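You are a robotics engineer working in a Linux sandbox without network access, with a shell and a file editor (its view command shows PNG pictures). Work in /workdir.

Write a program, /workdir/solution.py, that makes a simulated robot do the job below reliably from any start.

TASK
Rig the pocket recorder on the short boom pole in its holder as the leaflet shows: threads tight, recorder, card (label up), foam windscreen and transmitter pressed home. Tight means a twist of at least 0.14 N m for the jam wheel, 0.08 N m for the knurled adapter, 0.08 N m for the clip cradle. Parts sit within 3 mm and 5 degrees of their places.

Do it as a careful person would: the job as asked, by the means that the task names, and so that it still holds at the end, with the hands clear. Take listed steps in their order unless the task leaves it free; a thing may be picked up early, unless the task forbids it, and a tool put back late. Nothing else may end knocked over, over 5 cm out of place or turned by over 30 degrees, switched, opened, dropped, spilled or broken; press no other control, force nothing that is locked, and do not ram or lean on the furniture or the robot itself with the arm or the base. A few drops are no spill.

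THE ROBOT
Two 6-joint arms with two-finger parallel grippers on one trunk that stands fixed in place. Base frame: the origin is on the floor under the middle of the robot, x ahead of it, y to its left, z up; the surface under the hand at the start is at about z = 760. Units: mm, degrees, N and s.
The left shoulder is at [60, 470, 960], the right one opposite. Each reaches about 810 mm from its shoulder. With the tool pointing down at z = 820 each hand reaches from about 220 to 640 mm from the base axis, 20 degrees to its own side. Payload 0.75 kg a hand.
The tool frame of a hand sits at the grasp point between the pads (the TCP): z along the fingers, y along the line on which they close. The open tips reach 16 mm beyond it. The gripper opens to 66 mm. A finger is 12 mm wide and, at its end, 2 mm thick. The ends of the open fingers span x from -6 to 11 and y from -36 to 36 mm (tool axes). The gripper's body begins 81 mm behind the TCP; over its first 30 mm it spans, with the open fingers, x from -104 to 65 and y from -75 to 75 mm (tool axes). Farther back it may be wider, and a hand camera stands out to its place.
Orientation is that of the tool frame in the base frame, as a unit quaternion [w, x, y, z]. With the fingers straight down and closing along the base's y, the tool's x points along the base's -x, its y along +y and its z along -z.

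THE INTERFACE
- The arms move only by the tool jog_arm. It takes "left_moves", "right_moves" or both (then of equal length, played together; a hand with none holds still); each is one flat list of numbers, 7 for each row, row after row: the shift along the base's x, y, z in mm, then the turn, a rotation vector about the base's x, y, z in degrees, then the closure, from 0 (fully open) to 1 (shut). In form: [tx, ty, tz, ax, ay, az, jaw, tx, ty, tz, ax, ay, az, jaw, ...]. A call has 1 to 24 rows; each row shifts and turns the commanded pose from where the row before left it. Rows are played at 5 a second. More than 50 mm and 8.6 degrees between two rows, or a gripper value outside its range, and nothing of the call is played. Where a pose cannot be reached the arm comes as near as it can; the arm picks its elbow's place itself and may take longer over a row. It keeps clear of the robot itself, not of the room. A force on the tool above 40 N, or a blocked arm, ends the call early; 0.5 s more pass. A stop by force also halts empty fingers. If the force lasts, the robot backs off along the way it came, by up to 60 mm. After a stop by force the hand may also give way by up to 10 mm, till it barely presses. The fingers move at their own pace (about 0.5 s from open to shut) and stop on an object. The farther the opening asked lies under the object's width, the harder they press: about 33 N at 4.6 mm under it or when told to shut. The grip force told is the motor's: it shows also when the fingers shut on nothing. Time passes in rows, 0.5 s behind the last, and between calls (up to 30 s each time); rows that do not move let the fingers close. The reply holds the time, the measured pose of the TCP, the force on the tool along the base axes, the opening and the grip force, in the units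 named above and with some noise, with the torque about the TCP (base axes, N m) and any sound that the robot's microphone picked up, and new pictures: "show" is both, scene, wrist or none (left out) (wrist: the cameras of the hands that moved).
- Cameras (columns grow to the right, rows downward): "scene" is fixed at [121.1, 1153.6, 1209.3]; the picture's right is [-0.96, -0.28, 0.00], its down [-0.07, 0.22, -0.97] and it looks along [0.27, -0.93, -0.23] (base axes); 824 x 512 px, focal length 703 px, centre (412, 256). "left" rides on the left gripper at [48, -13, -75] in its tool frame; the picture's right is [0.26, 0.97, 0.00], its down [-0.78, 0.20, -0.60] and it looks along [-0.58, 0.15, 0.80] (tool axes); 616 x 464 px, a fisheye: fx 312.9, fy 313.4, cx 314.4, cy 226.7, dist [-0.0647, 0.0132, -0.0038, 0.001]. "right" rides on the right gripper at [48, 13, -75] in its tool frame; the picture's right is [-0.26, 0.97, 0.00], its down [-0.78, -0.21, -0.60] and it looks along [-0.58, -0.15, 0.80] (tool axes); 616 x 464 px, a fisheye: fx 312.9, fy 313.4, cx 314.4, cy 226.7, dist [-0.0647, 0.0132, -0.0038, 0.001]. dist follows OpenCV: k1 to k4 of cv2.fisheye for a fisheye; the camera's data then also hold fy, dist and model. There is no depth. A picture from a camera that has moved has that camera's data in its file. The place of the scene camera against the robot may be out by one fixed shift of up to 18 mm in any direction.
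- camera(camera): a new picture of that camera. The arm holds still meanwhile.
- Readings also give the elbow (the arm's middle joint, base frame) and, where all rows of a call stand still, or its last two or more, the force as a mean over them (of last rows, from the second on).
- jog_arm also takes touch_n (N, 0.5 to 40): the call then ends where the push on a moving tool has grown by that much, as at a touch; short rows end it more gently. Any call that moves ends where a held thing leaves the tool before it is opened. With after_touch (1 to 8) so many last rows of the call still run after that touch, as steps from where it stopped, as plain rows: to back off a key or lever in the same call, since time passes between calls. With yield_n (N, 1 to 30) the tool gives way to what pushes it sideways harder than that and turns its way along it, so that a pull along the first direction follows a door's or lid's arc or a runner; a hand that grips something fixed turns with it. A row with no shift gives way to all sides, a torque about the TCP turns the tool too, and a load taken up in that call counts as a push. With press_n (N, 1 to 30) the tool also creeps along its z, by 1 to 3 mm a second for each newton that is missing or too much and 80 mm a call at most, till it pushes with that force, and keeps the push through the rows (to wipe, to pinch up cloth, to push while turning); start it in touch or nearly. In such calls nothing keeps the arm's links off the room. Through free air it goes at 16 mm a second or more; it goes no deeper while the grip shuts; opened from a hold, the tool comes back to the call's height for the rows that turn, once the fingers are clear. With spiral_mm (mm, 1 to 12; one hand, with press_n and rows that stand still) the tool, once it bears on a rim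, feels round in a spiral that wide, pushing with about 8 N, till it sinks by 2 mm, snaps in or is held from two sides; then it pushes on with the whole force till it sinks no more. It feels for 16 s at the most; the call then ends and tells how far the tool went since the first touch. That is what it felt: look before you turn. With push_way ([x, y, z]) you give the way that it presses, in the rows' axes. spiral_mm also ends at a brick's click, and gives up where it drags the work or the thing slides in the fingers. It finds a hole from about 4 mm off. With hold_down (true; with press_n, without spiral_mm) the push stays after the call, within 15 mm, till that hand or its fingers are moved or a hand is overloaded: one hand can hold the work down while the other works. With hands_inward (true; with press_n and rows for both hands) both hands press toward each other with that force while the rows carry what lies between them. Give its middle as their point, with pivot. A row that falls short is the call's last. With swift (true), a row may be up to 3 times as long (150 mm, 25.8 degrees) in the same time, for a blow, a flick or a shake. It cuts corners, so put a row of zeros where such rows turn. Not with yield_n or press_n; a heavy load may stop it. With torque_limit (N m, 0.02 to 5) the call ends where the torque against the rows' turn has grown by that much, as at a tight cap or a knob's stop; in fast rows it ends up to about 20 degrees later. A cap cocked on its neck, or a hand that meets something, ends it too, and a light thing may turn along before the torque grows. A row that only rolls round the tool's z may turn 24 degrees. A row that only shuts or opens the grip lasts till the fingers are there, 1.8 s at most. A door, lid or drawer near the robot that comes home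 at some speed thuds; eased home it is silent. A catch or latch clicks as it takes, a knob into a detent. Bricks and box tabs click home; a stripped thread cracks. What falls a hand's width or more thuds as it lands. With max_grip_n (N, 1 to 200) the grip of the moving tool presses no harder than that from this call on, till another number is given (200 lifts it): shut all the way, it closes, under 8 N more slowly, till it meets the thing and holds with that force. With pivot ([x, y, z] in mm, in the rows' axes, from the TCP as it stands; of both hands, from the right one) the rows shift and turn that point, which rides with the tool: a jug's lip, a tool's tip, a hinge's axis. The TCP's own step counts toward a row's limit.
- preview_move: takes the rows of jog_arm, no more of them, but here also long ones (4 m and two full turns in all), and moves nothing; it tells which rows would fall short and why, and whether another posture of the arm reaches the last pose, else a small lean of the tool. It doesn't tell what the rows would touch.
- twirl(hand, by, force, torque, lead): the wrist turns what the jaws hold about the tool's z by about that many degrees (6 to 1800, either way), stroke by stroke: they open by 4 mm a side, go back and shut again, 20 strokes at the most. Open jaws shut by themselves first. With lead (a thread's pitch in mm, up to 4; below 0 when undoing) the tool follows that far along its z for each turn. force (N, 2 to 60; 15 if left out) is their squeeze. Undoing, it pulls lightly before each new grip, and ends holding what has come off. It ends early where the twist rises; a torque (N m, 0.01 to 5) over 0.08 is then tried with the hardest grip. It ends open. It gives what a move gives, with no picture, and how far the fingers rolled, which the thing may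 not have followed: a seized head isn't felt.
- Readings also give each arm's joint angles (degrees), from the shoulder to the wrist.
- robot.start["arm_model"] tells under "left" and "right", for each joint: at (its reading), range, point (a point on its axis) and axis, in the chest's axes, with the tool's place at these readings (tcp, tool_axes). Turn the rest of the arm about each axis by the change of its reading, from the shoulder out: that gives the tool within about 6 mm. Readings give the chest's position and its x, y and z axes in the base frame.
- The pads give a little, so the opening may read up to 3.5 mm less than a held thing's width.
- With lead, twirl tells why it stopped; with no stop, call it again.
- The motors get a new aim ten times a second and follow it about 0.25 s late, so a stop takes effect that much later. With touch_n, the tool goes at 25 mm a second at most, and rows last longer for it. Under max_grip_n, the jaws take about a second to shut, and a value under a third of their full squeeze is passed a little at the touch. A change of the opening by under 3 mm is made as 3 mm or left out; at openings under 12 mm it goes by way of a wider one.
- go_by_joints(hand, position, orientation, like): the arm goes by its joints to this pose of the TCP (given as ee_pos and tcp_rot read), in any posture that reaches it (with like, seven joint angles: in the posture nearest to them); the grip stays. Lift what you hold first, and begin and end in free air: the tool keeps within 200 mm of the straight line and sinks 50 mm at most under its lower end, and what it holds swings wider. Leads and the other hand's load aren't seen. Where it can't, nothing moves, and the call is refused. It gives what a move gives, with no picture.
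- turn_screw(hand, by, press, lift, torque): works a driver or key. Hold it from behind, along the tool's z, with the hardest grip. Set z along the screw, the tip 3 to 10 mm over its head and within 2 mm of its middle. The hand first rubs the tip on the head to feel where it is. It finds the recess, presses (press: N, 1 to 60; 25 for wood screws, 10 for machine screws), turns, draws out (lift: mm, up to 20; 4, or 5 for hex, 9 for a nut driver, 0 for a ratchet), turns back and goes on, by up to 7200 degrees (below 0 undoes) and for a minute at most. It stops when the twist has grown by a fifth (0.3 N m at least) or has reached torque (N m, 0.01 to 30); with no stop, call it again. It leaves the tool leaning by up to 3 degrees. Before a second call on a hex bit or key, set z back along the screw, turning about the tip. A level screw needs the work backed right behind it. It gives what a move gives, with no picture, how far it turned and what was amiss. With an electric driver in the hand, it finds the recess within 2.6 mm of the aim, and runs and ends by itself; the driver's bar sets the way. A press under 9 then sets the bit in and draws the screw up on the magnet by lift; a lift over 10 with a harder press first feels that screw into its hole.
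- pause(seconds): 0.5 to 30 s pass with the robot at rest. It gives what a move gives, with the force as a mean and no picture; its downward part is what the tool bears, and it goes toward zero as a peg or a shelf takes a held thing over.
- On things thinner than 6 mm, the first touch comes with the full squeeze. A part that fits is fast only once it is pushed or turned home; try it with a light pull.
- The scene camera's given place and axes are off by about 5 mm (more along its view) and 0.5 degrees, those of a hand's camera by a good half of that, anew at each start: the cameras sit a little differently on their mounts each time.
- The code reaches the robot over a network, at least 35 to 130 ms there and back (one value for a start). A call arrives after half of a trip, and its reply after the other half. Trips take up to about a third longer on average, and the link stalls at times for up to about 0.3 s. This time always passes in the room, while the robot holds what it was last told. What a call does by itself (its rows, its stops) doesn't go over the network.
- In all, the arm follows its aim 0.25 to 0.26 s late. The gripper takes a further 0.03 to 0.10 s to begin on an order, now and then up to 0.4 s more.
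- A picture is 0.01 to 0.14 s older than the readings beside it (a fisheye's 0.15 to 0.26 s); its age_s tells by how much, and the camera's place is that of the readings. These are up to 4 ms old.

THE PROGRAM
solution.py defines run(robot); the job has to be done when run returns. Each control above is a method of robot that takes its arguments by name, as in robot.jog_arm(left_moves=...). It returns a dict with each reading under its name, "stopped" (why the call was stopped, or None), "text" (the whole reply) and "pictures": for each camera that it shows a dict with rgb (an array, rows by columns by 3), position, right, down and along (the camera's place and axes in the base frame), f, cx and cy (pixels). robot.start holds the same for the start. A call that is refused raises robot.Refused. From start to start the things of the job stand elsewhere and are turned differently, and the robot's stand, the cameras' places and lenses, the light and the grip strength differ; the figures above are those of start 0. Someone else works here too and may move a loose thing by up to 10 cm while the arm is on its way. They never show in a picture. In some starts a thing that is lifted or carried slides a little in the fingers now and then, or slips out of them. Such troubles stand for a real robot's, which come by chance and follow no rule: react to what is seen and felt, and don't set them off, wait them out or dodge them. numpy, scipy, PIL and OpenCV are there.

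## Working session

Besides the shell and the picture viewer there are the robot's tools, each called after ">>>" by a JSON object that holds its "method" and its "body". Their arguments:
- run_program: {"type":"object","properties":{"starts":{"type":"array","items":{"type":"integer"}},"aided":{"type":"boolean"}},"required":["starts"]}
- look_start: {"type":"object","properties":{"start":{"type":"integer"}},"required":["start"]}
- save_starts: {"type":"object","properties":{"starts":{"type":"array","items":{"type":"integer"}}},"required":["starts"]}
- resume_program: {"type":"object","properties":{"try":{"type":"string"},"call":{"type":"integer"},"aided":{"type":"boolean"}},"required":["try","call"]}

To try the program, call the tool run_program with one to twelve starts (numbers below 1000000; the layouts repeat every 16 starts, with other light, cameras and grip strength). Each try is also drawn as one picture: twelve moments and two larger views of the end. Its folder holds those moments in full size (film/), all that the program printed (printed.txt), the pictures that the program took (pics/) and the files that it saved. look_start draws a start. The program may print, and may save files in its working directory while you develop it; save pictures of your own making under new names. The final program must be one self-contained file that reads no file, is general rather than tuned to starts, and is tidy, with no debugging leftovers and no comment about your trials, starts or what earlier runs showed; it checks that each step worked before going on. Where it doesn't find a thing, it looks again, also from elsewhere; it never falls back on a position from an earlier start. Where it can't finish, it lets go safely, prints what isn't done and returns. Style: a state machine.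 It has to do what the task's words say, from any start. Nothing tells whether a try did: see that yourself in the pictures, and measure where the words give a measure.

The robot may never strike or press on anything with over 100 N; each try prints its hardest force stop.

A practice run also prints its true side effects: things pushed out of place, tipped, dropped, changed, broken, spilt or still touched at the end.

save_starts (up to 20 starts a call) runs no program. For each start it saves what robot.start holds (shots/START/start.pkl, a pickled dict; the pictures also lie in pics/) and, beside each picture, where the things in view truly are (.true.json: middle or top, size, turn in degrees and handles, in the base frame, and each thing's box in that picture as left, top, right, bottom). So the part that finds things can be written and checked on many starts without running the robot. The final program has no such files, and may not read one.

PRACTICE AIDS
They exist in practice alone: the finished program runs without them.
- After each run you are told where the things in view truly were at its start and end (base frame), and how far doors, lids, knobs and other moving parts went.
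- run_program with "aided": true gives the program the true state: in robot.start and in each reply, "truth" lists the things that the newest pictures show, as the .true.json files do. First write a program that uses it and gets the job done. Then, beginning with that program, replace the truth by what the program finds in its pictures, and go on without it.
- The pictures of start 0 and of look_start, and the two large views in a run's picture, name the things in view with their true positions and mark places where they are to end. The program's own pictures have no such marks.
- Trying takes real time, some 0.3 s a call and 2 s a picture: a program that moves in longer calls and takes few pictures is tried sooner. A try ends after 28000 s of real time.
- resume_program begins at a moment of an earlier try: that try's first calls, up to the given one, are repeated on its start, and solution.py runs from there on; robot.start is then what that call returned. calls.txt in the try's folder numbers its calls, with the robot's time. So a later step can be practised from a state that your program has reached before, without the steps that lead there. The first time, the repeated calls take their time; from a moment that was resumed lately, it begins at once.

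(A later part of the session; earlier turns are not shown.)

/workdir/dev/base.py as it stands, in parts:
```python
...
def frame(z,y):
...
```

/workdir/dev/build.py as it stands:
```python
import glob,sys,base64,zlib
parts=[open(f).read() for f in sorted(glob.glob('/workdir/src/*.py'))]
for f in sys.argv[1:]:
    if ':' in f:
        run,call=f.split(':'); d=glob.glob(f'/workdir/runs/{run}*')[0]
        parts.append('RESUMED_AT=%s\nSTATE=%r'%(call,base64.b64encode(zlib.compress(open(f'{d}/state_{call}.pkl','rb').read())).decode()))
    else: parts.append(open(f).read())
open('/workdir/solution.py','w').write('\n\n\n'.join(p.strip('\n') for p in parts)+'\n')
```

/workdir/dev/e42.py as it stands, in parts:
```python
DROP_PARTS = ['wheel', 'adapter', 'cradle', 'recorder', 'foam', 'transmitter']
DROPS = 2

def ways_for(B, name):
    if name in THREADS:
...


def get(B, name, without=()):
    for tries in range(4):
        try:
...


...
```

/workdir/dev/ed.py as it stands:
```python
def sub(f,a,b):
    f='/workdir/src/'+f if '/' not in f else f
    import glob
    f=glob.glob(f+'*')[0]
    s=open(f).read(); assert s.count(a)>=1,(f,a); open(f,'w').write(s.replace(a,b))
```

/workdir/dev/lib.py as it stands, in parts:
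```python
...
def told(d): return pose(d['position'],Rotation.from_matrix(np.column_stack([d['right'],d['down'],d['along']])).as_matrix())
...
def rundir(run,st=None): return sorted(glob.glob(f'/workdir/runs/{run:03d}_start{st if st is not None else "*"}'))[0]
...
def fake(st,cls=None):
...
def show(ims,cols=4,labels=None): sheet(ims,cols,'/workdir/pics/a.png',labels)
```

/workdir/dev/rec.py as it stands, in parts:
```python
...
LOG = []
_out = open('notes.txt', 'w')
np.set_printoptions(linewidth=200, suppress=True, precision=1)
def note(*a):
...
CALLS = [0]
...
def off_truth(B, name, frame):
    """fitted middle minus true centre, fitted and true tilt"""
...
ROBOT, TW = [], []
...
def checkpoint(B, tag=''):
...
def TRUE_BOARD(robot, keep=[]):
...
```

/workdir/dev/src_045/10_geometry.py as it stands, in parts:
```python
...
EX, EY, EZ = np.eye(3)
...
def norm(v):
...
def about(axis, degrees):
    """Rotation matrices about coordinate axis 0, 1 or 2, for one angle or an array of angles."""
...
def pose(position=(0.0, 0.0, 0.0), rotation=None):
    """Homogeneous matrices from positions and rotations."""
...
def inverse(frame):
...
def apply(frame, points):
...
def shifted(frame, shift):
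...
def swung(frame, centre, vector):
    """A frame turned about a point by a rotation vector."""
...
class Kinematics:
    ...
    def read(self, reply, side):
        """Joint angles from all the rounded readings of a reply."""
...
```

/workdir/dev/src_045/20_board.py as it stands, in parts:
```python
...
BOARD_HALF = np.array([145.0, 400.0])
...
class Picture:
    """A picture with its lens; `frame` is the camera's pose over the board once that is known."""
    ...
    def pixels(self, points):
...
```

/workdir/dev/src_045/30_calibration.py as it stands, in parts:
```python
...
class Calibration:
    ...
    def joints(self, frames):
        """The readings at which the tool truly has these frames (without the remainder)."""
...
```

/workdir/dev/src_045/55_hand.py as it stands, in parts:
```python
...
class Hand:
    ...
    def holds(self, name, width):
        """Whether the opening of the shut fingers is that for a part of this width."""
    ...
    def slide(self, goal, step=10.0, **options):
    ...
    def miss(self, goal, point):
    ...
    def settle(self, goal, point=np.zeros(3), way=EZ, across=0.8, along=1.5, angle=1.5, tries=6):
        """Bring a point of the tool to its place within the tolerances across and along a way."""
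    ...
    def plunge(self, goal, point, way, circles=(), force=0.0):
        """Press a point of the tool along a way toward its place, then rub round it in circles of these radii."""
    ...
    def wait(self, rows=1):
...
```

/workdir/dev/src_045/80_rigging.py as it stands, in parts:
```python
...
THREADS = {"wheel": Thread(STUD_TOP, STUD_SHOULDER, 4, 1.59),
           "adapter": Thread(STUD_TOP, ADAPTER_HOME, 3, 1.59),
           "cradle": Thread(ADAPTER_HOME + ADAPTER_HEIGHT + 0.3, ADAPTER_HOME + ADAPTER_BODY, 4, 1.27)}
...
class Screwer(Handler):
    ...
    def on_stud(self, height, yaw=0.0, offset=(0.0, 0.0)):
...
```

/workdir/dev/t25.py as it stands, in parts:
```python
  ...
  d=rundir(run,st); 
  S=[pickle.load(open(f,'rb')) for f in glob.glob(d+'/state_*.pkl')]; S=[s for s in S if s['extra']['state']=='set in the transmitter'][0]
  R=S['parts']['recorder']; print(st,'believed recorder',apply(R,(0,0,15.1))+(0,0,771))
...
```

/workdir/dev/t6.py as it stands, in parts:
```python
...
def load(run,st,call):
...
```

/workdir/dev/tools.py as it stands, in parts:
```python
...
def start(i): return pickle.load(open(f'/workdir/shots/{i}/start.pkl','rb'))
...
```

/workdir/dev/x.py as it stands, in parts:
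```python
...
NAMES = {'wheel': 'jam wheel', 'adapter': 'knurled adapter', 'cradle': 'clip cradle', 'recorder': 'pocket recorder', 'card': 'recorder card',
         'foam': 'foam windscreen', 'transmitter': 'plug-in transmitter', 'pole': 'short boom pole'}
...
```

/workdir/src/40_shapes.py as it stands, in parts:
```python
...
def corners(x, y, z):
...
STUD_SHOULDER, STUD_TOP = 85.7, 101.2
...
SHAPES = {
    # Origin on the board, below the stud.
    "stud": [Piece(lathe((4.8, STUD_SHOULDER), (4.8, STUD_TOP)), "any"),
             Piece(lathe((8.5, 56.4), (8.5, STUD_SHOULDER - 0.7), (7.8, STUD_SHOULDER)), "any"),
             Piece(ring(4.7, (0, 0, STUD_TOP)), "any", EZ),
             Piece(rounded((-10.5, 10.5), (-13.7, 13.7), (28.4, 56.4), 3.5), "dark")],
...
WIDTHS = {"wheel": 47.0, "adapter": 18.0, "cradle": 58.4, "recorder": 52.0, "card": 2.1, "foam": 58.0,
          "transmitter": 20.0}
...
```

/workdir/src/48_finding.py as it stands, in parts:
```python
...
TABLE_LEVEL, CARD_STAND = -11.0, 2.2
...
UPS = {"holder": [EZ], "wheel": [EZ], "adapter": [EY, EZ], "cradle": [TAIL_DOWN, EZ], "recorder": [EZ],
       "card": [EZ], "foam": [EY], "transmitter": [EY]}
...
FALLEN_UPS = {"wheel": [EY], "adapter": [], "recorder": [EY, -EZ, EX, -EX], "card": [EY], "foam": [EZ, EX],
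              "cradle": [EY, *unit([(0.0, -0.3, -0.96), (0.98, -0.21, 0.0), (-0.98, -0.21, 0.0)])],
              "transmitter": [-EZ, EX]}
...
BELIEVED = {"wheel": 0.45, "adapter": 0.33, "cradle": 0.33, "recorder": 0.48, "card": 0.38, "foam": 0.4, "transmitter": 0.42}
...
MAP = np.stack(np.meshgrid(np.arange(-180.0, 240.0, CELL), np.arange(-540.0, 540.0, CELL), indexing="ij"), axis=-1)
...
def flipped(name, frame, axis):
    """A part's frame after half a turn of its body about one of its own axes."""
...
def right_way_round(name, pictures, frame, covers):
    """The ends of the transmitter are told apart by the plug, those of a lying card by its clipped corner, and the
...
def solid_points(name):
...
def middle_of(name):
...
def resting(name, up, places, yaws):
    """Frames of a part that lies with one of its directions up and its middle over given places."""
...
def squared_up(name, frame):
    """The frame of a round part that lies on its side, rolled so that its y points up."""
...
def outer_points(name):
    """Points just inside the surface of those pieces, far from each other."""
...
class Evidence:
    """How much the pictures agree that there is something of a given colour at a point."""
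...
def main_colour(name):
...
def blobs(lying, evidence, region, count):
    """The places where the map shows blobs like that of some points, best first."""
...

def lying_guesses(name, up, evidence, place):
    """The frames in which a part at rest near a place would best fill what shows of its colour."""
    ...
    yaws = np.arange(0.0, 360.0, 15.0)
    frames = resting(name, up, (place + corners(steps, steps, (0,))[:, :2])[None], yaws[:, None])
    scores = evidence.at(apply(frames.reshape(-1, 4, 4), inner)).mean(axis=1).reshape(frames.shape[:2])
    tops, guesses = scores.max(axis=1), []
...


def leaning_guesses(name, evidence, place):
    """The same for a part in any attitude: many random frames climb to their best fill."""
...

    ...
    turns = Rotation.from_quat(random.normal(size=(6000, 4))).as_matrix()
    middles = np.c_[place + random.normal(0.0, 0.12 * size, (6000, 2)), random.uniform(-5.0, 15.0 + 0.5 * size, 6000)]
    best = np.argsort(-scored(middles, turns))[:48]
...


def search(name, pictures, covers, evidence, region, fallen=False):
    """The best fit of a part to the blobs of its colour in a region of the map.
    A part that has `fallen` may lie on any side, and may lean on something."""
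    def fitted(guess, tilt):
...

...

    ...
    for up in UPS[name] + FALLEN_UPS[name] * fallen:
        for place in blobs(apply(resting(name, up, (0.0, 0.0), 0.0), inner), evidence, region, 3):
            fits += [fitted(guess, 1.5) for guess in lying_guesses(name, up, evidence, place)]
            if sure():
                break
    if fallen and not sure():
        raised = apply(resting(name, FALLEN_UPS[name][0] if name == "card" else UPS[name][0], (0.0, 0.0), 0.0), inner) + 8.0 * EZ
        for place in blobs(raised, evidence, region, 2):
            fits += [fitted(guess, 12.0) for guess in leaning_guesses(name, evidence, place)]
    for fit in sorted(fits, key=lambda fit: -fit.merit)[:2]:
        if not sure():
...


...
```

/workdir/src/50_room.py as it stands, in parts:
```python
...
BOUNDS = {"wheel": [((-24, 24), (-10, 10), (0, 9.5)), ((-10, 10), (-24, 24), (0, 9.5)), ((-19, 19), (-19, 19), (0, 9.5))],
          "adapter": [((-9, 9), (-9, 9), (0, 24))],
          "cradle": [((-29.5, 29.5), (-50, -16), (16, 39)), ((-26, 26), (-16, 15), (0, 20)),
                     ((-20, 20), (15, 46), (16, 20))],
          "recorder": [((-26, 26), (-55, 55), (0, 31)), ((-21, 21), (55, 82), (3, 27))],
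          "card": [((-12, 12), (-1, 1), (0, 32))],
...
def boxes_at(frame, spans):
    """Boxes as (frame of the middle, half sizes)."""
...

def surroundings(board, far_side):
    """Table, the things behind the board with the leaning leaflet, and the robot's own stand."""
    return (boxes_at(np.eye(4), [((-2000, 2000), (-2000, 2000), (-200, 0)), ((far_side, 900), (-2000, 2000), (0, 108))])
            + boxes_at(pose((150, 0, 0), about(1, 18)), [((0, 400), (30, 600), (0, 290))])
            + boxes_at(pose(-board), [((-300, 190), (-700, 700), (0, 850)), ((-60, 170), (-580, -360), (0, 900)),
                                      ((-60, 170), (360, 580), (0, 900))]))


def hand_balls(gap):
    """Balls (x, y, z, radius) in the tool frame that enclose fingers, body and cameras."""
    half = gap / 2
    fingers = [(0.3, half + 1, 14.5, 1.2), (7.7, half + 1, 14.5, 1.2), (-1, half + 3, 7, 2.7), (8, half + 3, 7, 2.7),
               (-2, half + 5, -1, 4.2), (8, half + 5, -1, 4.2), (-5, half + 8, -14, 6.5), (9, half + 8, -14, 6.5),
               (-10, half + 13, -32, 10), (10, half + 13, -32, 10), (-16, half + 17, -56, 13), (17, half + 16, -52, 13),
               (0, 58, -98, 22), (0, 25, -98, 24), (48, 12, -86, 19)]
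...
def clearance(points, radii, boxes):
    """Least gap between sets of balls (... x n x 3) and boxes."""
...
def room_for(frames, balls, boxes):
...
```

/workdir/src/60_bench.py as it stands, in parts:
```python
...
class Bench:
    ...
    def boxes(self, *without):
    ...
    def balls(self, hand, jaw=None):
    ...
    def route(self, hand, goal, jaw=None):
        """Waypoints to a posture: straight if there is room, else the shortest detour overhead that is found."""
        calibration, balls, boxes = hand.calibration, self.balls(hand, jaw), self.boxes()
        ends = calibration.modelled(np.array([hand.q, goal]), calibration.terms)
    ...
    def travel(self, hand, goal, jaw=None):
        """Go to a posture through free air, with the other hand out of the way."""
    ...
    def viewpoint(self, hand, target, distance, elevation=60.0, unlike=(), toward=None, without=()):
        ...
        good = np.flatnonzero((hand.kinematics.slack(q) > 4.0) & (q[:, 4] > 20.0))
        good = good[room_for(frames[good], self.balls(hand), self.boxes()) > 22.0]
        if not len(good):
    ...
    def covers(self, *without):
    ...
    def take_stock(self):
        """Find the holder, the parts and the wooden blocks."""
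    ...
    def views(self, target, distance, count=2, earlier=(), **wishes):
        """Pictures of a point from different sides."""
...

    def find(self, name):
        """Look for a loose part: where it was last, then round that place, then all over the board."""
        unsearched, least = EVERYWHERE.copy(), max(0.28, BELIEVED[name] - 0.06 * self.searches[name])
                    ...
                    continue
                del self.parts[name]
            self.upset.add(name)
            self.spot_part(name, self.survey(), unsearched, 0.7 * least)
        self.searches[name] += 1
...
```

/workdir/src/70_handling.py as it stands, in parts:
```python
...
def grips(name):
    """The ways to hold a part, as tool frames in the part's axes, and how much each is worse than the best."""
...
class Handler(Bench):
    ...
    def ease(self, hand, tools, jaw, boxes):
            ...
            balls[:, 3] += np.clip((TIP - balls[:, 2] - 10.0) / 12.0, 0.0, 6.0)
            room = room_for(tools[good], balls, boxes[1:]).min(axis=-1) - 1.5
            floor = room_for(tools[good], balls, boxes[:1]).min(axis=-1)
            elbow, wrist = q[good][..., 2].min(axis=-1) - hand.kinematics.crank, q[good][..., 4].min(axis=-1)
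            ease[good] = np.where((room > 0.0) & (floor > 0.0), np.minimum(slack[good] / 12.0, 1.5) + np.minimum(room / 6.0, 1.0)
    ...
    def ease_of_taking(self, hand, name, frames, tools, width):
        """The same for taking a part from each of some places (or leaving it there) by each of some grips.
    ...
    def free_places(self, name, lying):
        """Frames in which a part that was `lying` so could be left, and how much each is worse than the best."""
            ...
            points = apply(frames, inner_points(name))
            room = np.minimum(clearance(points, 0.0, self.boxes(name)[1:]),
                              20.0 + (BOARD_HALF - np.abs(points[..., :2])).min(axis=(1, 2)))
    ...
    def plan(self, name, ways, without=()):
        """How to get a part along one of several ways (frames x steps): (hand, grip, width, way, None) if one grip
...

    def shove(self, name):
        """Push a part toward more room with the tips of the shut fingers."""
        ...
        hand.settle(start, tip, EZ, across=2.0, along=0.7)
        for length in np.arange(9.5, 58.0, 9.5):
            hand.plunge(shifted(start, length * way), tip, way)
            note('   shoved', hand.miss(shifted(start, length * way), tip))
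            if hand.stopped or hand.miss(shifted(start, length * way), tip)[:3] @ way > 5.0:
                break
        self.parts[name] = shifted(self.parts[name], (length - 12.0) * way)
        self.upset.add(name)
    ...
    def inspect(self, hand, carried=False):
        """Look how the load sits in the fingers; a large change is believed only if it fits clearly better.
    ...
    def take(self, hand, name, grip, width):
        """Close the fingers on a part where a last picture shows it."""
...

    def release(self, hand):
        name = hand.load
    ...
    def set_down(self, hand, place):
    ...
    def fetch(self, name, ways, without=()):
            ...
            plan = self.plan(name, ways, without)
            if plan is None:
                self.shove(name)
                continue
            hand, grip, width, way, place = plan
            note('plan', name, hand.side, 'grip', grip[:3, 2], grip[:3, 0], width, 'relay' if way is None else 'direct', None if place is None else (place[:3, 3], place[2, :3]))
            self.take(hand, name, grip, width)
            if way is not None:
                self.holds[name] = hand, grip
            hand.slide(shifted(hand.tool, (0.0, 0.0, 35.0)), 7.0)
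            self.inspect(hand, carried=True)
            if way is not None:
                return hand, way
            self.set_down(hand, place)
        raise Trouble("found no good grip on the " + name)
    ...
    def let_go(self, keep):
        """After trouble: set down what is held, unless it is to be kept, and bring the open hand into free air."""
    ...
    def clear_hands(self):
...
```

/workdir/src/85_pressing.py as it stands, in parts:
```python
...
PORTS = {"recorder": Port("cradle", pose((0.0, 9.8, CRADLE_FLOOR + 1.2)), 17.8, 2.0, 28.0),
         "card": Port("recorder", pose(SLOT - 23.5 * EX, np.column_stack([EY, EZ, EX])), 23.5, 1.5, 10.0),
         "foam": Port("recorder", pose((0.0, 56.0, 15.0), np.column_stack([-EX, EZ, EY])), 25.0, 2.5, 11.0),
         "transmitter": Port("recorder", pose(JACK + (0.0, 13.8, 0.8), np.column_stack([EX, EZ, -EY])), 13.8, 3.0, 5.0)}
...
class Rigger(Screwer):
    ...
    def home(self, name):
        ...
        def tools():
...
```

View /workdir/pics/a.png

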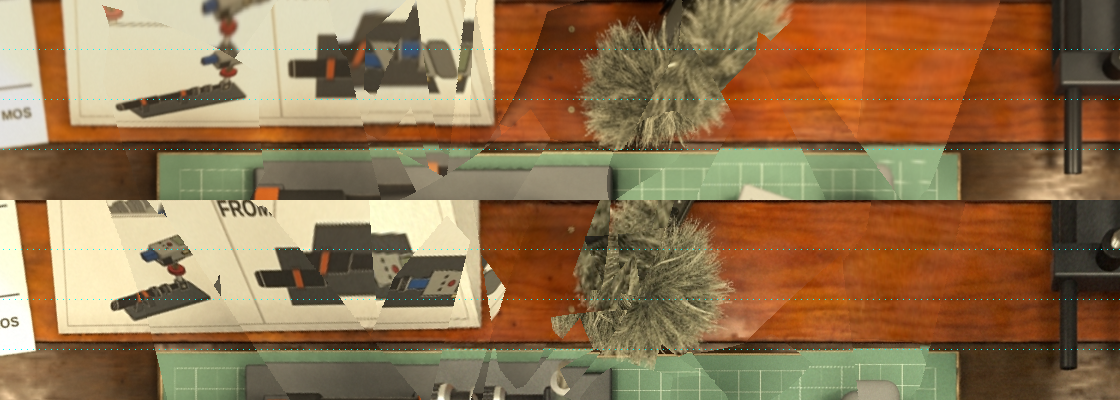

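```bash
cd /workdir/dev; python - <<'EOF'
from lib import *
S=start(0); d=S['pictures']['scene']; P=Picture(d); P.frame=told(d); im=d['rgb'].copy()
for dx,col in ((96,(255,0,0)),(193,(0,0,255))):
    pts=np.array([(627,184-210,760),(627,184+210,760),(627+dx,184+210,1025),(627+dx,184-210,1025)],float)
    cv2.polylines(im,[P.pixels(pts).astype(np.int32)],True,col,1)
show([cv2.resize(im[50:330,440:760],None,fx=2,fy=2)],1)
EOF
```

```text
(no output)
```

View /workdir/pics/a.png

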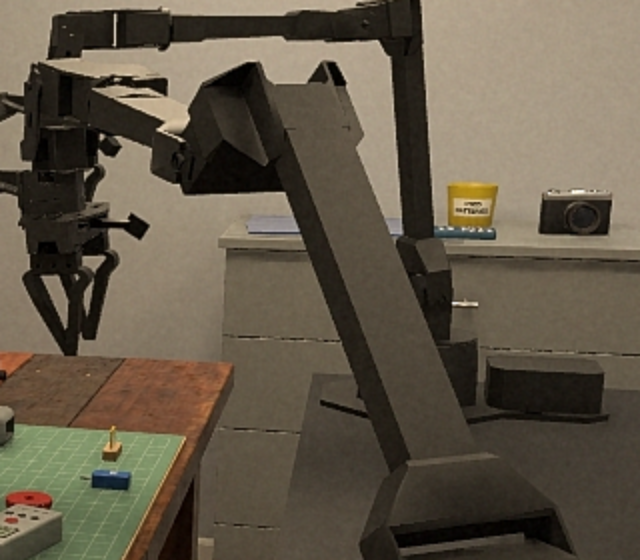

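```bash
cd /workdir/dev; python - <<'EOF'
from lib import *
S=start(0); d=S['pictures']['scene']; P=Picture(d); P.frame=told(d); im=d['rgb'].copy()
for dx,col in ((96,(255,0,0)),(193,(0,0,255))):
    pts=np.array([(627,184-210,760),(627,184+210,760),(627+dx,184+210,1025),(627+dx,184-210,1025)],float)
    cv2.polylines(im,[P.pixels(pts).astype(np.int32)],True,col,1)
show([im[130:512,0:460]],1)
EOF
```

```text
(no output)
```

View /workdir/pics/a.png

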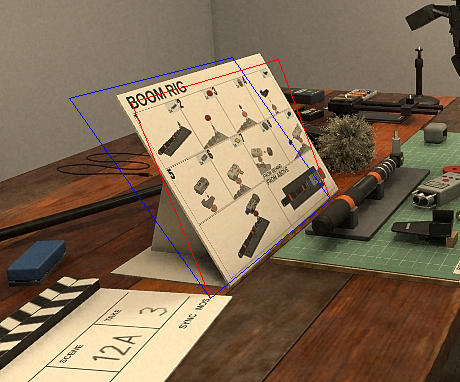

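```bash
cd /workdir/dev; for d in ../runs/03[3-9]* ../runs/04[0-6]*; do grep -H -B3 -A8 "held thing left\|slipped out" $d/notes.txt | grep -e "held thing left" -e "slipped out" -e "-find" -e "-TRUE" -e "-   TRUE" | sed 's/.*runs.//; s/notes.txt//; s/array//g; s/  */ /g' | cut -c1-150; done | head -70
```

```text
036_start3/: call 239 jog_arm stopped in row 6 (right hand): the held thing left the tool; the commanded pose is now the measured one ['stopped in row
036_start3/:TROUBLE 240 start the adapter the adapter slipped out of the fingers
036_start3/- TRUE knurled adapter [378.0, -200.0, 780.0] -73.0 90
036_start3/-find adapter 35.0 (([-23.9, -46.9, 8.9]), -73, 90, 0.68)
039_start12/: call 652 jog_arm stopped in row 18 (right hand): the held thing left the tool; the commanded pose is now the measured one ['stopped in r
039_start12/:TROUBLE 653 set in the card the card slipped out of the fingers
039_start12/- TRUE recorder card [358.0, -485.0, 779.0] -69.0 110
039_start12/-find card 35.0 (([ -64.8, -289.3, 2.8]), 110, 1, np.float64(0.28))
039_start15/: call 235 jog_arm stopped in row 7 (right hand): the held thing left the tool; the commanded pose is now the measured one ['heard: thud',
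039_start15/:TROUBLE 236 start the adapter the adapter slipped out of the fingers
039_start15/- TRUE knurled adapter [264.0, -137.0, 780.0] -15.0 90
039_start15/-find adapter 35.0 (([-102.6, 51.9, 9.4]), 165, 91, np.float64(0.62))
039_start15/: call 732 jog_arm stopped in row 20 (right hand): the held thing left the tool; the commanded pose is now the measured one ['heard: thud'
039_start15/:TROUBLE 733 set in the card the card slipped out of the fingers
039_start15/- TRUE recorder card [331.0, -487.0, 772.0] -35.0 90
039_start15/-find card 35.0 (([ -25.7, -298.8, 2.9]), -126, 4, 0.49)
039_start9/: call 248 jog_arm stopped in row 5 (right hand): the held thing left the tool; the commanded pose is now the measured one ['stopped in row
039_start9/:TROUBLE 249 start the adapter the adapter slipped out of the fingers
039_start9/- TRUE knurled adapter [288.0, -227.0, 780.0] -58.0 90
039_start9/-find adapter 35.0 (([-85.7, -33.1, 9.1]), 122, 90, 0.69)
041_start11/: call 263 jog_arm stopped in row 1 (right hand): the held thing left the tool; the commanded pose is now the measured one ['stopped in ro
041_start11/:TROUBLE 264 start the adapter the adapter slipped out of the fingers 
041_start11/- TRUE knurled adapter [352.0, -507.0, 780.0] -177.0 90
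041_start12/: call 618 jog_arm stopped in row 7 (right hand): the held thing left the tool; the commanded pose is now the measured one ['stopped in ro
041_start12/:TROUBLE 619 set in the recorder the recorder slipped out of the fingers 
041_start12/- TRUE pocket recorder [337.0, -252.0, 786.0] -7.0 0
041_start12/-find recorder 35.0 (([-78.1, -68.7, 30.3]), ([-0., 0., -1.]), 0.4, 'TRUTH [-0.7 -3.9 0.5] tilt 178/0')
041_start12/:TROUBLE 643 set in the recorder the recorder slipped out of the fingers 
041_start12/: call 644 jog_arm stopped in row 1 (right hand): the held thing left the tool; the commanded pose is now the measured one ['stopped in ro
041_start12/- TRUE pocket recorder [337.0, -260.0, 786.0] -5.0 0
041_start12/-find recorder 35.0 (([-74.9, -43.7, 29.9]), ([ 0., 0., -1.]), 0.32, 'TRUTH [ 0.1 3.9 -0.2] tilt 179/0')
045_start17/: call 456 jog_arm stopped in row 14 (left hand): the held thing left the tool; the commanded pose is now the measured one ['stopped in ro
045_start17/:TROUBLE 457 start the cradle the cradle slipped out of the fingers 
045_start17/- TRUE clip cradle [327.0, 32.0, 791.0] -46.0 21
```

```bash
cd /workdir/dev; cat > e.py <<'EOF'
from ed import sub
import re
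s=open('/workdir/src/50_room.py').read()
a=s.index('def surroundings'); b=s.index('def hand_balls')
s=s[:a]+'''def surroundings(board, far_side):
    """The things behind and beside the board, the leaning leaflet, and the robot's own stand."""
    return (boxes_at(np.eye(4), [((far_side, 900), (-170, 55), (0, 108)), ((240, 900), (-2000, 2000), (0, 108)),
                                 ((115, 900), (-2000, -480), (0, 108)), ((135, 900), (500, 2000), (0, 30))])
            + boxes_at(pose((158, 0, TABLE_LEVEL), about(1, 25)), [((0, 400), (50, 580), (0, 305))])
            + boxes_at(pose(-board), [((-300, 190), (-700, 700), (0, 850)), ((-60, 170), (-580, -360), (0, 900)),
                                      ((-60, 170), (360, 580), (0, 900))]))


FLOORS = boxes_at(np.eye(4), [((-2000, 2000), (-2000, 2000), (-200, TABLE_LEVEL)),
                              np.c_[np.r_[-BOARD_HALF - 3.0, -200.0], np.r_[BOARD_HALF + 3.0, 0.0]]])


'''+s[b:]
open('/workdir/src/50_room.py','w').write(s)
sub('60','calibration, balls, boxes = hand.calibration, self.balls(hand, jaw), self.boxes()','calibration, balls, boxes = hand.calibration, self.balls(hand, jaw), FLOORS + self.boxes()')
sub('60','self.balls(hand), self.boxes()) > 22.0]','self.balls(hand), FLOORS + self.boxes()) > 22.0]')
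sub('70','''            room = room_for(tools[good], balls, boxes[1:]).min(axis=-1) - 1.5
            floor = room_for(tools[good], balls, boxes[:1]).min(axis=-1)
''','''            room = room_for(tools[good], balls, boxes).min(axis=-1) - 1.5
            floor = room_for(tools[good], balls, FLOORS).min(axis=-1)
''')
sub('70','self.boxes(name)[1:]','self.boxes(name)')
sub('70','''        for length in np.arange(9.5, 58.0, 9.5):
            hand.plunge(shifted(start, length * way), tip, way)
            note('   shoved', hand.miss(shifted(start, length * way), tip))
            if hand.stopped or hand.miss(shifted(start, length * way), tip)[:3] @ way > 5.0:
                break
''','''        for length in np.linspace(12.0, 57.0, 6):
            hand.slide(shifted(start, length * way), 3.0, free=False)
            note('   shoved', hand.miss(shifted(start, length * way), tip))
            if hand.stopped or hand.miss(shifted(start, length * way), tip)[:3] @ way > 7.0:
                break
''')
sub('70','''            if plan is None:
                self.shove(name)
                continue
''','''            if plan is None:
                if not self.move_neighbour(name):
                    self.shove(name)
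                continue
''')
sub('70','''    def shove(self, name):''','''    def move_neighbour(self, name):
        """Set aside a loose part that lies close to this one. False if there is none that can be taken."""
        points = apply(self.parts[name], outer_points(name))
        gaps = {other: clearance(points, 0.0, boxes_at(frame, BOUNDS[other])) for other, frame in self.parts.items()
                if other in WIDTHS and other not in (name, "card") and frame[2, 3] < STUD_SHOULDER - 10.0}
        for other in sorted((other for other in gaps if gaps[other] < 25.0), key=gaps.get):
            self.find(other)
            (places, costs), (tools, _), best = self.free_places(other, self.parts[other]), grips(other), (-np.inf,)
            for hand in self.hands.values():
                ease = self.ease_of_taking(hand, other, np.concatenate([[self.parts[other]], places]), tools, WIDTHS[other])
                total = ease[0] + ease[1:] - costs[:, None]
                place, grip = np.unravel_index(total.argmax(), total.shape)
                best = max(best, (total.max(), hand, tools[grip], places[place]), key=lambda option: option[0])
            if np.isfinite(best[0]):
                note('aside', other, best[0], best[3][:3, 3])
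                self.lift(best[1], other, best[2], WIDTHS[other])
                self.set_down(best[1], best[3])
                return True
        return False

    def shove(self, name):''')
sub('70','''            self.take(hand, name, grip, width)
            if way is not None:
                self.holds[name] = hand, grip
            hand.slide(shifted(hand.tool, (0.0, 0.0, 35.0)), 7.0)
            self.inspect(hand, carried=True)
            if way is not None:
                return hand, way
''','''            self.lift(hand, name, grip, width)
            if way is not None:
                self.holds[name] = hand, grip
                return hand, way
''')
sub('70','''    def release(self, hand):''','''    def lift(self, hand, name, grip, width):
        self.take(hand, name, grip, width)
        hand.slide(shifted(hand.tool, 35.0 * EZ), 7.0)
        self.inspect(hand, carried=True)

    def release(self, hand):''')
# a part on top of the rig
sub('48','''def lying_guesses(name, up, evidence, place):''','''def lying_guesses(name, up, evidence, place, level):''')
sub('48','''    frames = resting(name, up, (place + corners(steps, steps, (0,))[:, :2])[None], yaws[:, None])
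''','''    frames = shifted(resting(name, up, (place + corners(steps, steps, (0,))[:, :2])[None], yaws[:, None]), level * EZ)
''')
sub('48','''def leaning_guesses(name, evidence, place):''','''def leaning_guesses(name, evidence, place, level):''')
sub('48','''random.uniform(-5.0, 15.0 + 0.5 * size, 6000)]''','''level + random.uniform(-5.0, 15.0 + 0.5 * size, 6000)]''')
sub('48','''def search(name, pictures, covers, evidence, region, fallen=False):
    """The best fit of a part to the blobs of its colour in a region of the map.
''','''def search(name, pictures, covers, evidence, region, fallen=False, level=0.0):
    """The best fit of a part to the blobs of its colour in a region of the map, on a level over the board.
''')
sub('48','''        for place in blobs(apply(resting(name, up, (0.0, 0.0), 0.0), inner), evidence, region, 3):
            fits += [fitted(guess, 1.5) for guess in lying_guesses(name, up, evidence, place)]
''','''        for place in blobs(apply(resting(name, up, (0.0, 0.0), 0.0), inner) + level * EZ, evidence, region, 3):
            fits += [fitted(guess, 1.5) for guess in lying_guesses(name, up, evidence, place, level)]
''')
sub('48','''        raised = apply(resting(name, FALLEN_UPS[name][0] if name == "card" else UPS[name][0], (0.0, 0.0), 0.0), inner) + 8.0 * EZ
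        for place in blobs(raised, evidence, region, 2):
            fits += [fitted(guess, 12.0) for guess in leaning_guesses(name, evidence, place)]
''','''        lying = apply(resting(name, EY if name == "card" else UPS[name][0], (0.0, 0.0), 0.0), inner)
        for place in blobs(lying + (level + 8.0) * EZ, evidence, region, 2):
            fits += [fitted(guess, 12.0) for guess in leaning_guesses(name, evidence, place, level)]
''')
sub('60','''    def find(self, name):
        """Look for a loose part: where it was last, then round that place, then all over the board."""''','''    def spot_on_rig(self, name):
        """A part that fell over the rig may have come to rest on top of it."""
        rig = [other for other, frame in self.parts.items() if other == "stud" or frame[2, 3] > STUD_SHOULDER - 10.0]
        top = max(apply(self.parts[other], solid_points(other))[:, 2].max() for other in rig)
        spot = np.r_[self.parts["stud"][:2, 3], top - 4.0]
        pictures = self.views(spot + 10.0 * EZ, 200.0, 3, elevation=45.0, without=rig)
        alike = [cover for cover in self.covers() if cover[0][0].tint == SHAPES[name][0].tint]
        fit = search(name, pictures, self.covers(), Evidence(pictures, main_colour(name), alike), norm(MAP - spot[:2]) < 80.0,
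                     True, spot[2])
        note('on rig', name, fit and (fit.frame[:3, 3], fit.frame[2, :3], round(float(fit.merit), 2), off_truth(self, name, fit.frame)))
        if fit and fit.merit > BELIEVED[name] and apply(fit.frame, middle_of(name))[2] > STUD_SHOULDER:
            self.parts[name] = squared_up(name, right_way_round(name, pictures, fit.frame, self.covers()))
        return name in self.parts

    def find(self, name):
        """Look for a loose part: where it was last, round that place, on the rig, and all over the board."""''')
sub('60','''                del self.parts[name]
''','''                del self.parts[name]
                if norm(spot - self.parts["stud"][:3, 3] * (1, 1, 0))[..., ] < 0: pass
''')
sub('60','''                if norm(spot - self.parts["stud"][:3, 3] * (1, 1, 0))[..., ] < 0: pass
''','''                if attempt == 0 and norm((spot - self.parts["stud"][:3, 3])[:2]) < 120.0 and self.spot_on_rig(name):
                    continue
''')
EOF
python e.py; sed -n '/def find(self/,/def find_front/p' ../src/60*; python final.py
```

```text
    def find(self, name):
        """Look for a loose part: where it was last, round that place, on the rig, and all over the board."""
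        unsearched, least = EVERYWHERE.copy(), max(0.28, BELIEVED[name] - 0.06 * self.searches[name])
        for attempt in range(5):
            if name in self.parts:
                spot = apply(self.parts[name], middle_of(name))
                pictures = self.views(spot, 210.0 if name == "recorder" else 175.0, 2 + (name in self.upset), without=(name,))
                if spot[2] > STUD_SHOULDER and self.refit(name, pictures):
                    return
                away = norm(MAP - spot[:2])
                if self.spot_part(name, pictures, away < 35.0, least):
                    self.parts[name] = right_way_round(name, pictures, self.parts[name], self.covers(name))
                    self.far_side = max(self.far_side, apply(self.parts[name], solid_points(name))[:, 0].max() + 25.0)
                    return self.find_front(name)
                if attempt > 0 and name in self.upset:
                    unsearched &= away > 20.0
                self.upset.update([name] * (attempt > 0))
                pictures = self.views(spot * (1, 1, 0), 290.0, 3, pictures, elevation=70.0, without=(name,))
                if self.spot_part(name, pictures, unsearched & (away < 200.0), 0.8 * least):
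                    continue
                del self.parts[name]
                if attempt == 0 and norm((spot - self.parts["stud"][:3, 3])[:2]) < 120.0 and self.spot_on_rig(name):
                    continue
            self.upset.add(name)
            self.spot_part(name, self.survey(), unsearched, 0.7 * least)
        self.searches[name] += 1
        raise Trouble("the %s was not found" % name)

    def find_front(self, name):
unused tilt_of
unused between
unused on_level
unused attr time
undefined set()
2680 lines; longest 129 ; over 125: 6
```

```bash
cd /workdir/dev; cat > e.py <<'EOF'
from ed import sub
sub('60','''        for attempt in range(5):
            if name in self.parts:
                spot = apply''','''        near_rig = name not in self.parts or norm(self.parts[name][:2, 3] - self.parts["stud"][:2, 3]) < 120.0
        for attempt in range(5):
            if name in self.parts:
                spot = apply''')
sub('60','''                if attempt == 0 and norm((spot - self.parts["stud"][:3, 3])[:2]) < 120.0 and self.spot_on_rig(name):
                    continue
            self.upset.add(name)
''','''            if near_rig and name in self.upset and self.spot_on_rig(name):
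                continue
            near_rig = False
            self.upset.add(name)
''')
sub('60','''                    self.far_side = max(self.far_side, apply(self.parts[name], solid_points(name))[:, 0].max() + 25.0)
''','''                    points = apply(self.parts[name], solid_points(name))
                    if clearance(points, 0.0, fur_box(self.far_side)) < 25.0:
                        self.far_side = points[:, 0].max() + 25.0
''')
sub('60','surroundings(self.board, self.far_side) + self.fixtures','surroundings(self.board) + fur_box(self.far_side) + self.fixtures')
sub('50','''def surroundings(board, far_side):''','''def fur_box(near_side):
    """The fur windscreen behind the board begins no nearer than a part that has rolled toward it."""
    return boxes_at(np.eye(4), [((near_side, 900), (-170, 55), (0, 108))])


def surroundings(board):''')
sub('50','''[((far_side, 900), (-170, 55), (0, 108)), ((240, 900), (-2000, 2000), (0, 108)),
                                 ((115, 900), (-2000, -480), (0, 108)), ((135, 900), (500, 2000), (0, 30))])''','''[((240, 900), (-2000, 2000), (0, 108)), ((115, 900), (-2000, -480), (0, 108)),
                                 ((135, 900), (500, 2000), (0, 30))])''')
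sub('60','self.far_side','self.fur_side')
EOF
python e.py; sed -i 's/far_side/fur_side/g' rec.py; cat > t29.py <<'EOF'
from t6 import *
import t4
for st,call,name in ((25,703,'wheel'),(25,782,'transmitter'),(26,195,'adapter'),(26,295,'wheel')):
    import re
    calls=sorted(int(re.findall(r'state_(\d+)',f)[0]) for f in glob.glob(rundir(46,st)+'/state_*.pkl'))
    call=min(calls,key=lambda c:abs(c-call)); B=load(46,st,call)
    pts=apply(B.parts[name],solid_points(name))
    if clearance(pts,0.0,fur_box(B.fur_side))<25: B.fur_side=pts[:,0].max()+25
    src=open('e42.py').read(); exec(src[src.index('def ways_for'):src.index('def get')])
    t=time.time(); p=B.plan(name,ways_for(B,name))
    print(st,call,name,B.parts[name][:3,3],B.parts[name][2,:3],p and (p[0].side,p[1][:3,2],p[3] is not None),time.time()-t)
EOF
python t29.py
```

```text
25 702 wheel [151.8   53.99  -0.67] [ 0.34 -0.28  0.9 ] ('right', array([-0.45,  0.45, -0.77]), True) 0.2914457321166992
25 781 transmitter [157.87 184.7   -0.91] [1.   0.01 0.01] None 2.4838268756866455
26 194 adapter [  50.42 -170.92    8.93] [ 0.  1. -0.] None 2.397644281387329
26 294 wheel [120.22   0.69  10.49] [-0.01  0.    1.  ] None 5.264325141906738
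```

```bash
cd /workdir/dev; sed -i 's/((near_side, 900), (-170, 55), (0, 108))/((near_side, 900), (-170, 55), (0, 100))/' ../src/50*; cat >> t29.py <<'EOF'
    def stop(*a,**k): raise KeyboardInterrupt
    B.travel=stop; B.find=lambda n:None
    if p is None:
        try: print('neighbour',B.move_neighbour(name))
        except KeyboardInterrupt: pass
        t=time.time()
        try: B.shove(name)
        except KeyboardInterrupt: print(time.time()-t)
        except Trouble as e: print(e)
EOF
python t29.py; cat > t30.py <<'EOF'
from t6 import *
import lib
src=open('e42.py').read(); exec(src[src.index('def ways_for'):src.index('def get')])
rng=np.random.default_rng(int(sys.argv[1])); res={}
order=['wheel','adapter','cradle','recorder','card','foam','transmitter']
t0=time.time()
while time.time()-t0<420:
    st=int(rng.integers(16)); name=order[rng.integers(7)]; B=fake(st,Rigger); p0=apply(B.parts[name],middle_of(name))[:2]
    for n in order[:order.index(name)]:
        B.parts[n]=B.on_stud(THREADS[n].home,180.0) if n in THREADS else B.home(n)
    ups=(UPS[name] if name!='card' else [])+FALLEN_UPS[name]; up=np.array(ups[rng.integers(len(ups))])*(rng.choice([-1,1]) if name in('wheel','card','foam') else 1)
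    if name=='wheel' and rng.random()<0.8: up=EZ*rng.choice([-1,1])
    if name=='foam' and up[2]<-0.5: up=-up
    xy=p0+rng.uniform(0,0.5)*(np.array([75,0])-p0)+rng.normal(0,30,2)
    if (np.abs(xy)>BOARD_HALF-5).any(): continue
    F=squared_up(name,resting(name,up,xy,rng.uniform(-180,180)))
    if clearance(apply(F,outer_points(name)),0.0,B.boxes(name))<0.5: continue
    B.parts[name]=F; B.upset.add(name)
    wo=(PORTS[name].host,'cradle') if name in PORTS else ()
    p=B.plan(name,ways_for(B,name),wo); out='direct' if p and p[3] is not None else 'relay' if p else None
    if p is None:
        def stop(*a,**k): raise KeyboardInterrupt
        B.travel=stop; B.find=lambda n:None
        try: B.move_neighbour(name); out='shove'; B.shove(name)
        except KeyboardInterrupt: out=out or 'aside'
        except Trouble: out='NONE'
        print('CASE',st,name,xy.round(),F[2,:3].round(1),out,'room %.0f'%clearance(apply(F,outer_points(name)),0.0,B.boxes(name)))
    res.setdefault(name,[]).append(out)
for n,r in res.items(): print('SUM',n,{k:r.count(k) for k in set(r)})
EOF
(OMP_NUM_THREADS=1 python t30.py 1 > /tmp/m1.txt & OMP_NUM_THREADS=1 python t30.py 2 > /tmp/m2.txt; wait); grep -h -e CASE /tmp/m1.txt /tmp/m2.txt | sort -k3,3 | cut -c6-; grep -h SUM /tmp/m?.txt | sort
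```

```text
25 702 wheel [151.8   53.99  -0.67] [ 0.34 -0.28  0.9 ] ('right', array([-0.45,  0.45, -0.77]), True) 0.3770759105682373
25 781 transmitter [157.87 184.7   -0.91] [1.   0.01 0.01] None 2.971338987350464
neighbour False
no grip reaches the transmitter
26 194 adapter [  50.42 -170.92    8.93] [ 0.  1. -0.] None 2.275935411453247
aside recorder 6.399995809098832 [-63.85  80.83   0.  ]
no grip reaches the adapter
26 294 wheel [120.22   0.69  10.49] [-0.01  0.    1.  ] None 4.021594285964966
neighbour False
no grip reaches the wheel
1 adapter [-40. 319.] [0. 1. 0.] aside room 24
10 adapter [ 11. -13.] [-0.  1.  0.] shove room 2
14 adapter [ 72. -93.] [0. 1. 0.] shove room 34
14 adapter [ 75. -65.] [0. 0. 1.] shove room 3
14 adapter [111. -70.] [0. 1. 0.] NONE room 11
3 foam [ 109. -108.] [-1.  0.  0.] shove room 13
4 foam [  97. -155.] [ 0. -1.  0.] shove room 15
4 foam [ 117. -177.] [ 0. -1.  0.] shove room 2
4 recorder [  56. -100.] [ 0.  0. -1.] shove room 3
12 transmitter [-16. -85.] [0. 1. 0.] shove room 35
13 transmitter [ -22. -114.] [1. 0. 0.] shove room 48
0 wheel [-47. -42.] [ 0.  0. -1.] aside room 19
0 wheel [-51. -37.] [ 0.  0. -1.] aside room 15
0 wheel [-58. -63.] [ 0.  0. -1.] shove room 43
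1 wheel [  30. -115.] [ 0.  0. -1.] shove room 39
1 wheel [-17. -52.] [ 0.  0. -1.] shove room 15
1 wheel [-19. -61.] [ 0.  0. -1.] shove room 16
10 wheel [ 11. -80.] [ 0.  0. -1.] aside room 8
10 wheel [-38. -58.] [ 0.  0. -1.] shove room 35
11 wheel [ -9. 101.] [ 0.  0. -1.] shove room 6
11 wheel [-101.  166.] [ 0.  0. -1.] shove room 27
11 wheel [-64.  96.] [ 0.  0. -1.] aside room 24
11 wheel [-89. 111.] [ 0.  0. -1.] shove room 49
12 wheel [-84. 147.] [ 0.  0. -1.] shove room 80
13 wheel [-21. 113.] [ 0.  0. -1.] shove room 20
13 wheel [-23. 111.] [ 0.  0. -1.] shove room 20
13 wheel [-66. 146.] [0. 1. 0.] shove room 67
14 wheel [-21.  35.] [ 0.  0. -1.] shove room 19
14 wheel [-35.  48.] [-0.  1.  0.] shove room 35
15 wheel [-32. -49.] [ 0.  0. -1.] shove room 29
15 wheel [-39. -38.] [ 0.  0. -1.] shove room 36
2 wheel [-30.  62.] [ 0.  0. -1.] shove room 27
2 wheel [-34. 141.] [ 0.  0. -1.] shove room 31
2 wheel [-36. 122.] [ 0.  0. -1.] shove room 33
2 wheel [-49.  86.] [ 0.  0. -1.] shove room 46
2 wheel [-58. 106.] [ 0.  0. -1.] shove room 55
2 wheel [-72. 108.] [ 0.  0. -1.] shove room 68
2 wheel [-84. 147.] [ 0.  0. -1.] shove room 81
2 wheel [-93. 164.] [ 0.  0. -1.] shove room 64
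4 wheel [ -0. 226.] [-0.  1.  0.] shove room 4
4 wheel [-21. 197.] [ 0.  0. -1.] shove room 18
4 wheel [-49. 207.] [ 0.  0. -1.] shove room 26
5 wheel [-91.  87.] [ 0.  0. -1.] shove room 74
6 wheel [-129.  -44.] [ 0.  0. -1.] shove room 71
6 wheel [-15. -64.] [ 0.  0. -1.] aside room 16
8 wheel [-102.   99.] [ 0.  0. -1.] shove room 55
8 wheel [-115.   71.] [ 0.  0. -1.] shove room 84
9 wheel [ -68. -104.] [ 0.  0. -1.] aside room 23
9 wheel [-36. -60.] [ 0.  0. -1.] shove room 33
9 wheel [-63. -47.] [ 0.  0. -1.] aside room 21
SUM adapter {'relay': 10, 'shove': 3, 'direct': 16}
SUM adapter {'relay': 9, 'direct': 27, 'aside': 1, 'NONE': 1}
SUM card {'relay': 37}
SUM card {'relay': 38}
SUM cradle {'relay': 20, 'direct': 3}
SUM cradle {'relay': 31, 'direct': 3}
SUM foam {'relay': 11, 'direct': 16, 'shove': 3}
SUM foam {'relay': 16, 'direct': 14}
SUM recorder {'relay': 25, 'direct': 7, 'shove': 1}
SUM recorder {'relay': 26, 'direct': 4}
SUM transmitter {'relay': 27, 'direct': 12, 'shove': 1}
SUM transmitter {'relay': 27, 'shove': 1, 'direct': 7}
SUM wheel {'aside': 2, 'direct': 12, 'shove': 16}
SUM wheel {'relay': 1, 'aside': 5, 'shove': 16, 'direct': 9}
```

```bash
cd /workdir/dev; cat > e.py <<'EOF'
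from ed import sub
sub('48','''    """The frame of a round part that lies on its side, rolled so that its y points up."""
''','''    """The frame of a round part that lies on its side, rolled so that its y points up. The wheel's faces are alike."""
    if name == "wheel" and frame[2, 2] < -0.1:
        frame = flipped(name, frame, EX)
''')
sub('70','"wheel": [((0, 0, 4.6), 0, 47.0)]','"wheel": [((0, 0, 7.5), 0, 47.0)]')
EOF
python e.py; sed -e '/^def drop_tests/,$d' -e 's/range(4)/range(2)/' e42.py > e45.py; cat >> e45.py <<'EOF'
def landed(robot, B, name):
    B.upset.add(name)
    B.let_go(False)
    for t in robot.camera(camera='scene')['truth']:
        if t['name'] == NAMES[name]: note('LANDED', np.array(t['centre']) - TRUE_BOARD(robot), t['yaw'], t['tilt'])


def drop(robot, B, hand, frames):
    name = hand.load
    tools = frames @ inverse(hand.seat)
    ease = B.ease(hand, np.stack([shifted(tools, 20 * EZ), tools], axis=1), hand.width + 12, B.boxes(name))
    note('DROP', name, ease.max(), frames[ease.argmax()][:3, 3], frames[ease.argmax()][2, :3])
    B.travel(hand, hand.calibration.joints(tools[ease.argmax()]))
    hand.settle(tools[ease.argmax()], hand.seat[:3, 3])
    try:
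        hand.grip(hand.width + 12); hand.wait(3)
    except Trouble:
        pass
    landed(robot, B, name)


def steps(B, *todo):
    for action, name in todo:
        for tries in range(3):
            first = CALLS[0]
            try:
                B.extra = dict(state=name); checkpoint(B, name)
                action(B, name)
                note('RESULT', action.__name__, name, 'ok', CALLS[0] - first)
                break
            except (Trouble, ArithmeticError, LookupError, ValueError, cv2.error) as trouble:
                note('TROUBLE', CALLS[0], name, trouble, '' if isinstance(trouble, Trouble) else 'Error ' + traceback.format_exc())
                B.upset.add(name)
                B.let_go(False)


def experiment(robot):
    ROBOT.append(robot)
    B = Rigger(robot)
    B.take_stock()
    hand, way = get(B, 'wheel')
    spots = B.free_places('wheel', hand.taken_from)[0]
    drop(robot, B, hand, np.concatenate([shifted(spots @ swung(np.eye(4), 4.6 * EZ, a * hand.seat[1, :3]), 50 * EZ) for a in (125, -125)]))
    steps(B, (Rigger.start_thread, 'wheel'), (Rigger.run_down, 'wheel'))
    hand, way = get(B, 'adapter')
    R = B.parts['recorder']
    drop(robot, B, hand, np.array([R @ pose((s * 36.5, y, 38.0), about(2, a)) for s in (1, -1) for y in (0, 25) for a in range(0, 360, 30)]))
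    hand, way = get(B, 'adapter')
    drop(robot, B, hand, shifted(way[:1], -8 * EZ))
    steps(B, (Rigger.start_thread, 'adapter'))
    B.clear_hands()
EOF
python build.py rec.py x.py e45.py
```

```text
(no output)
```

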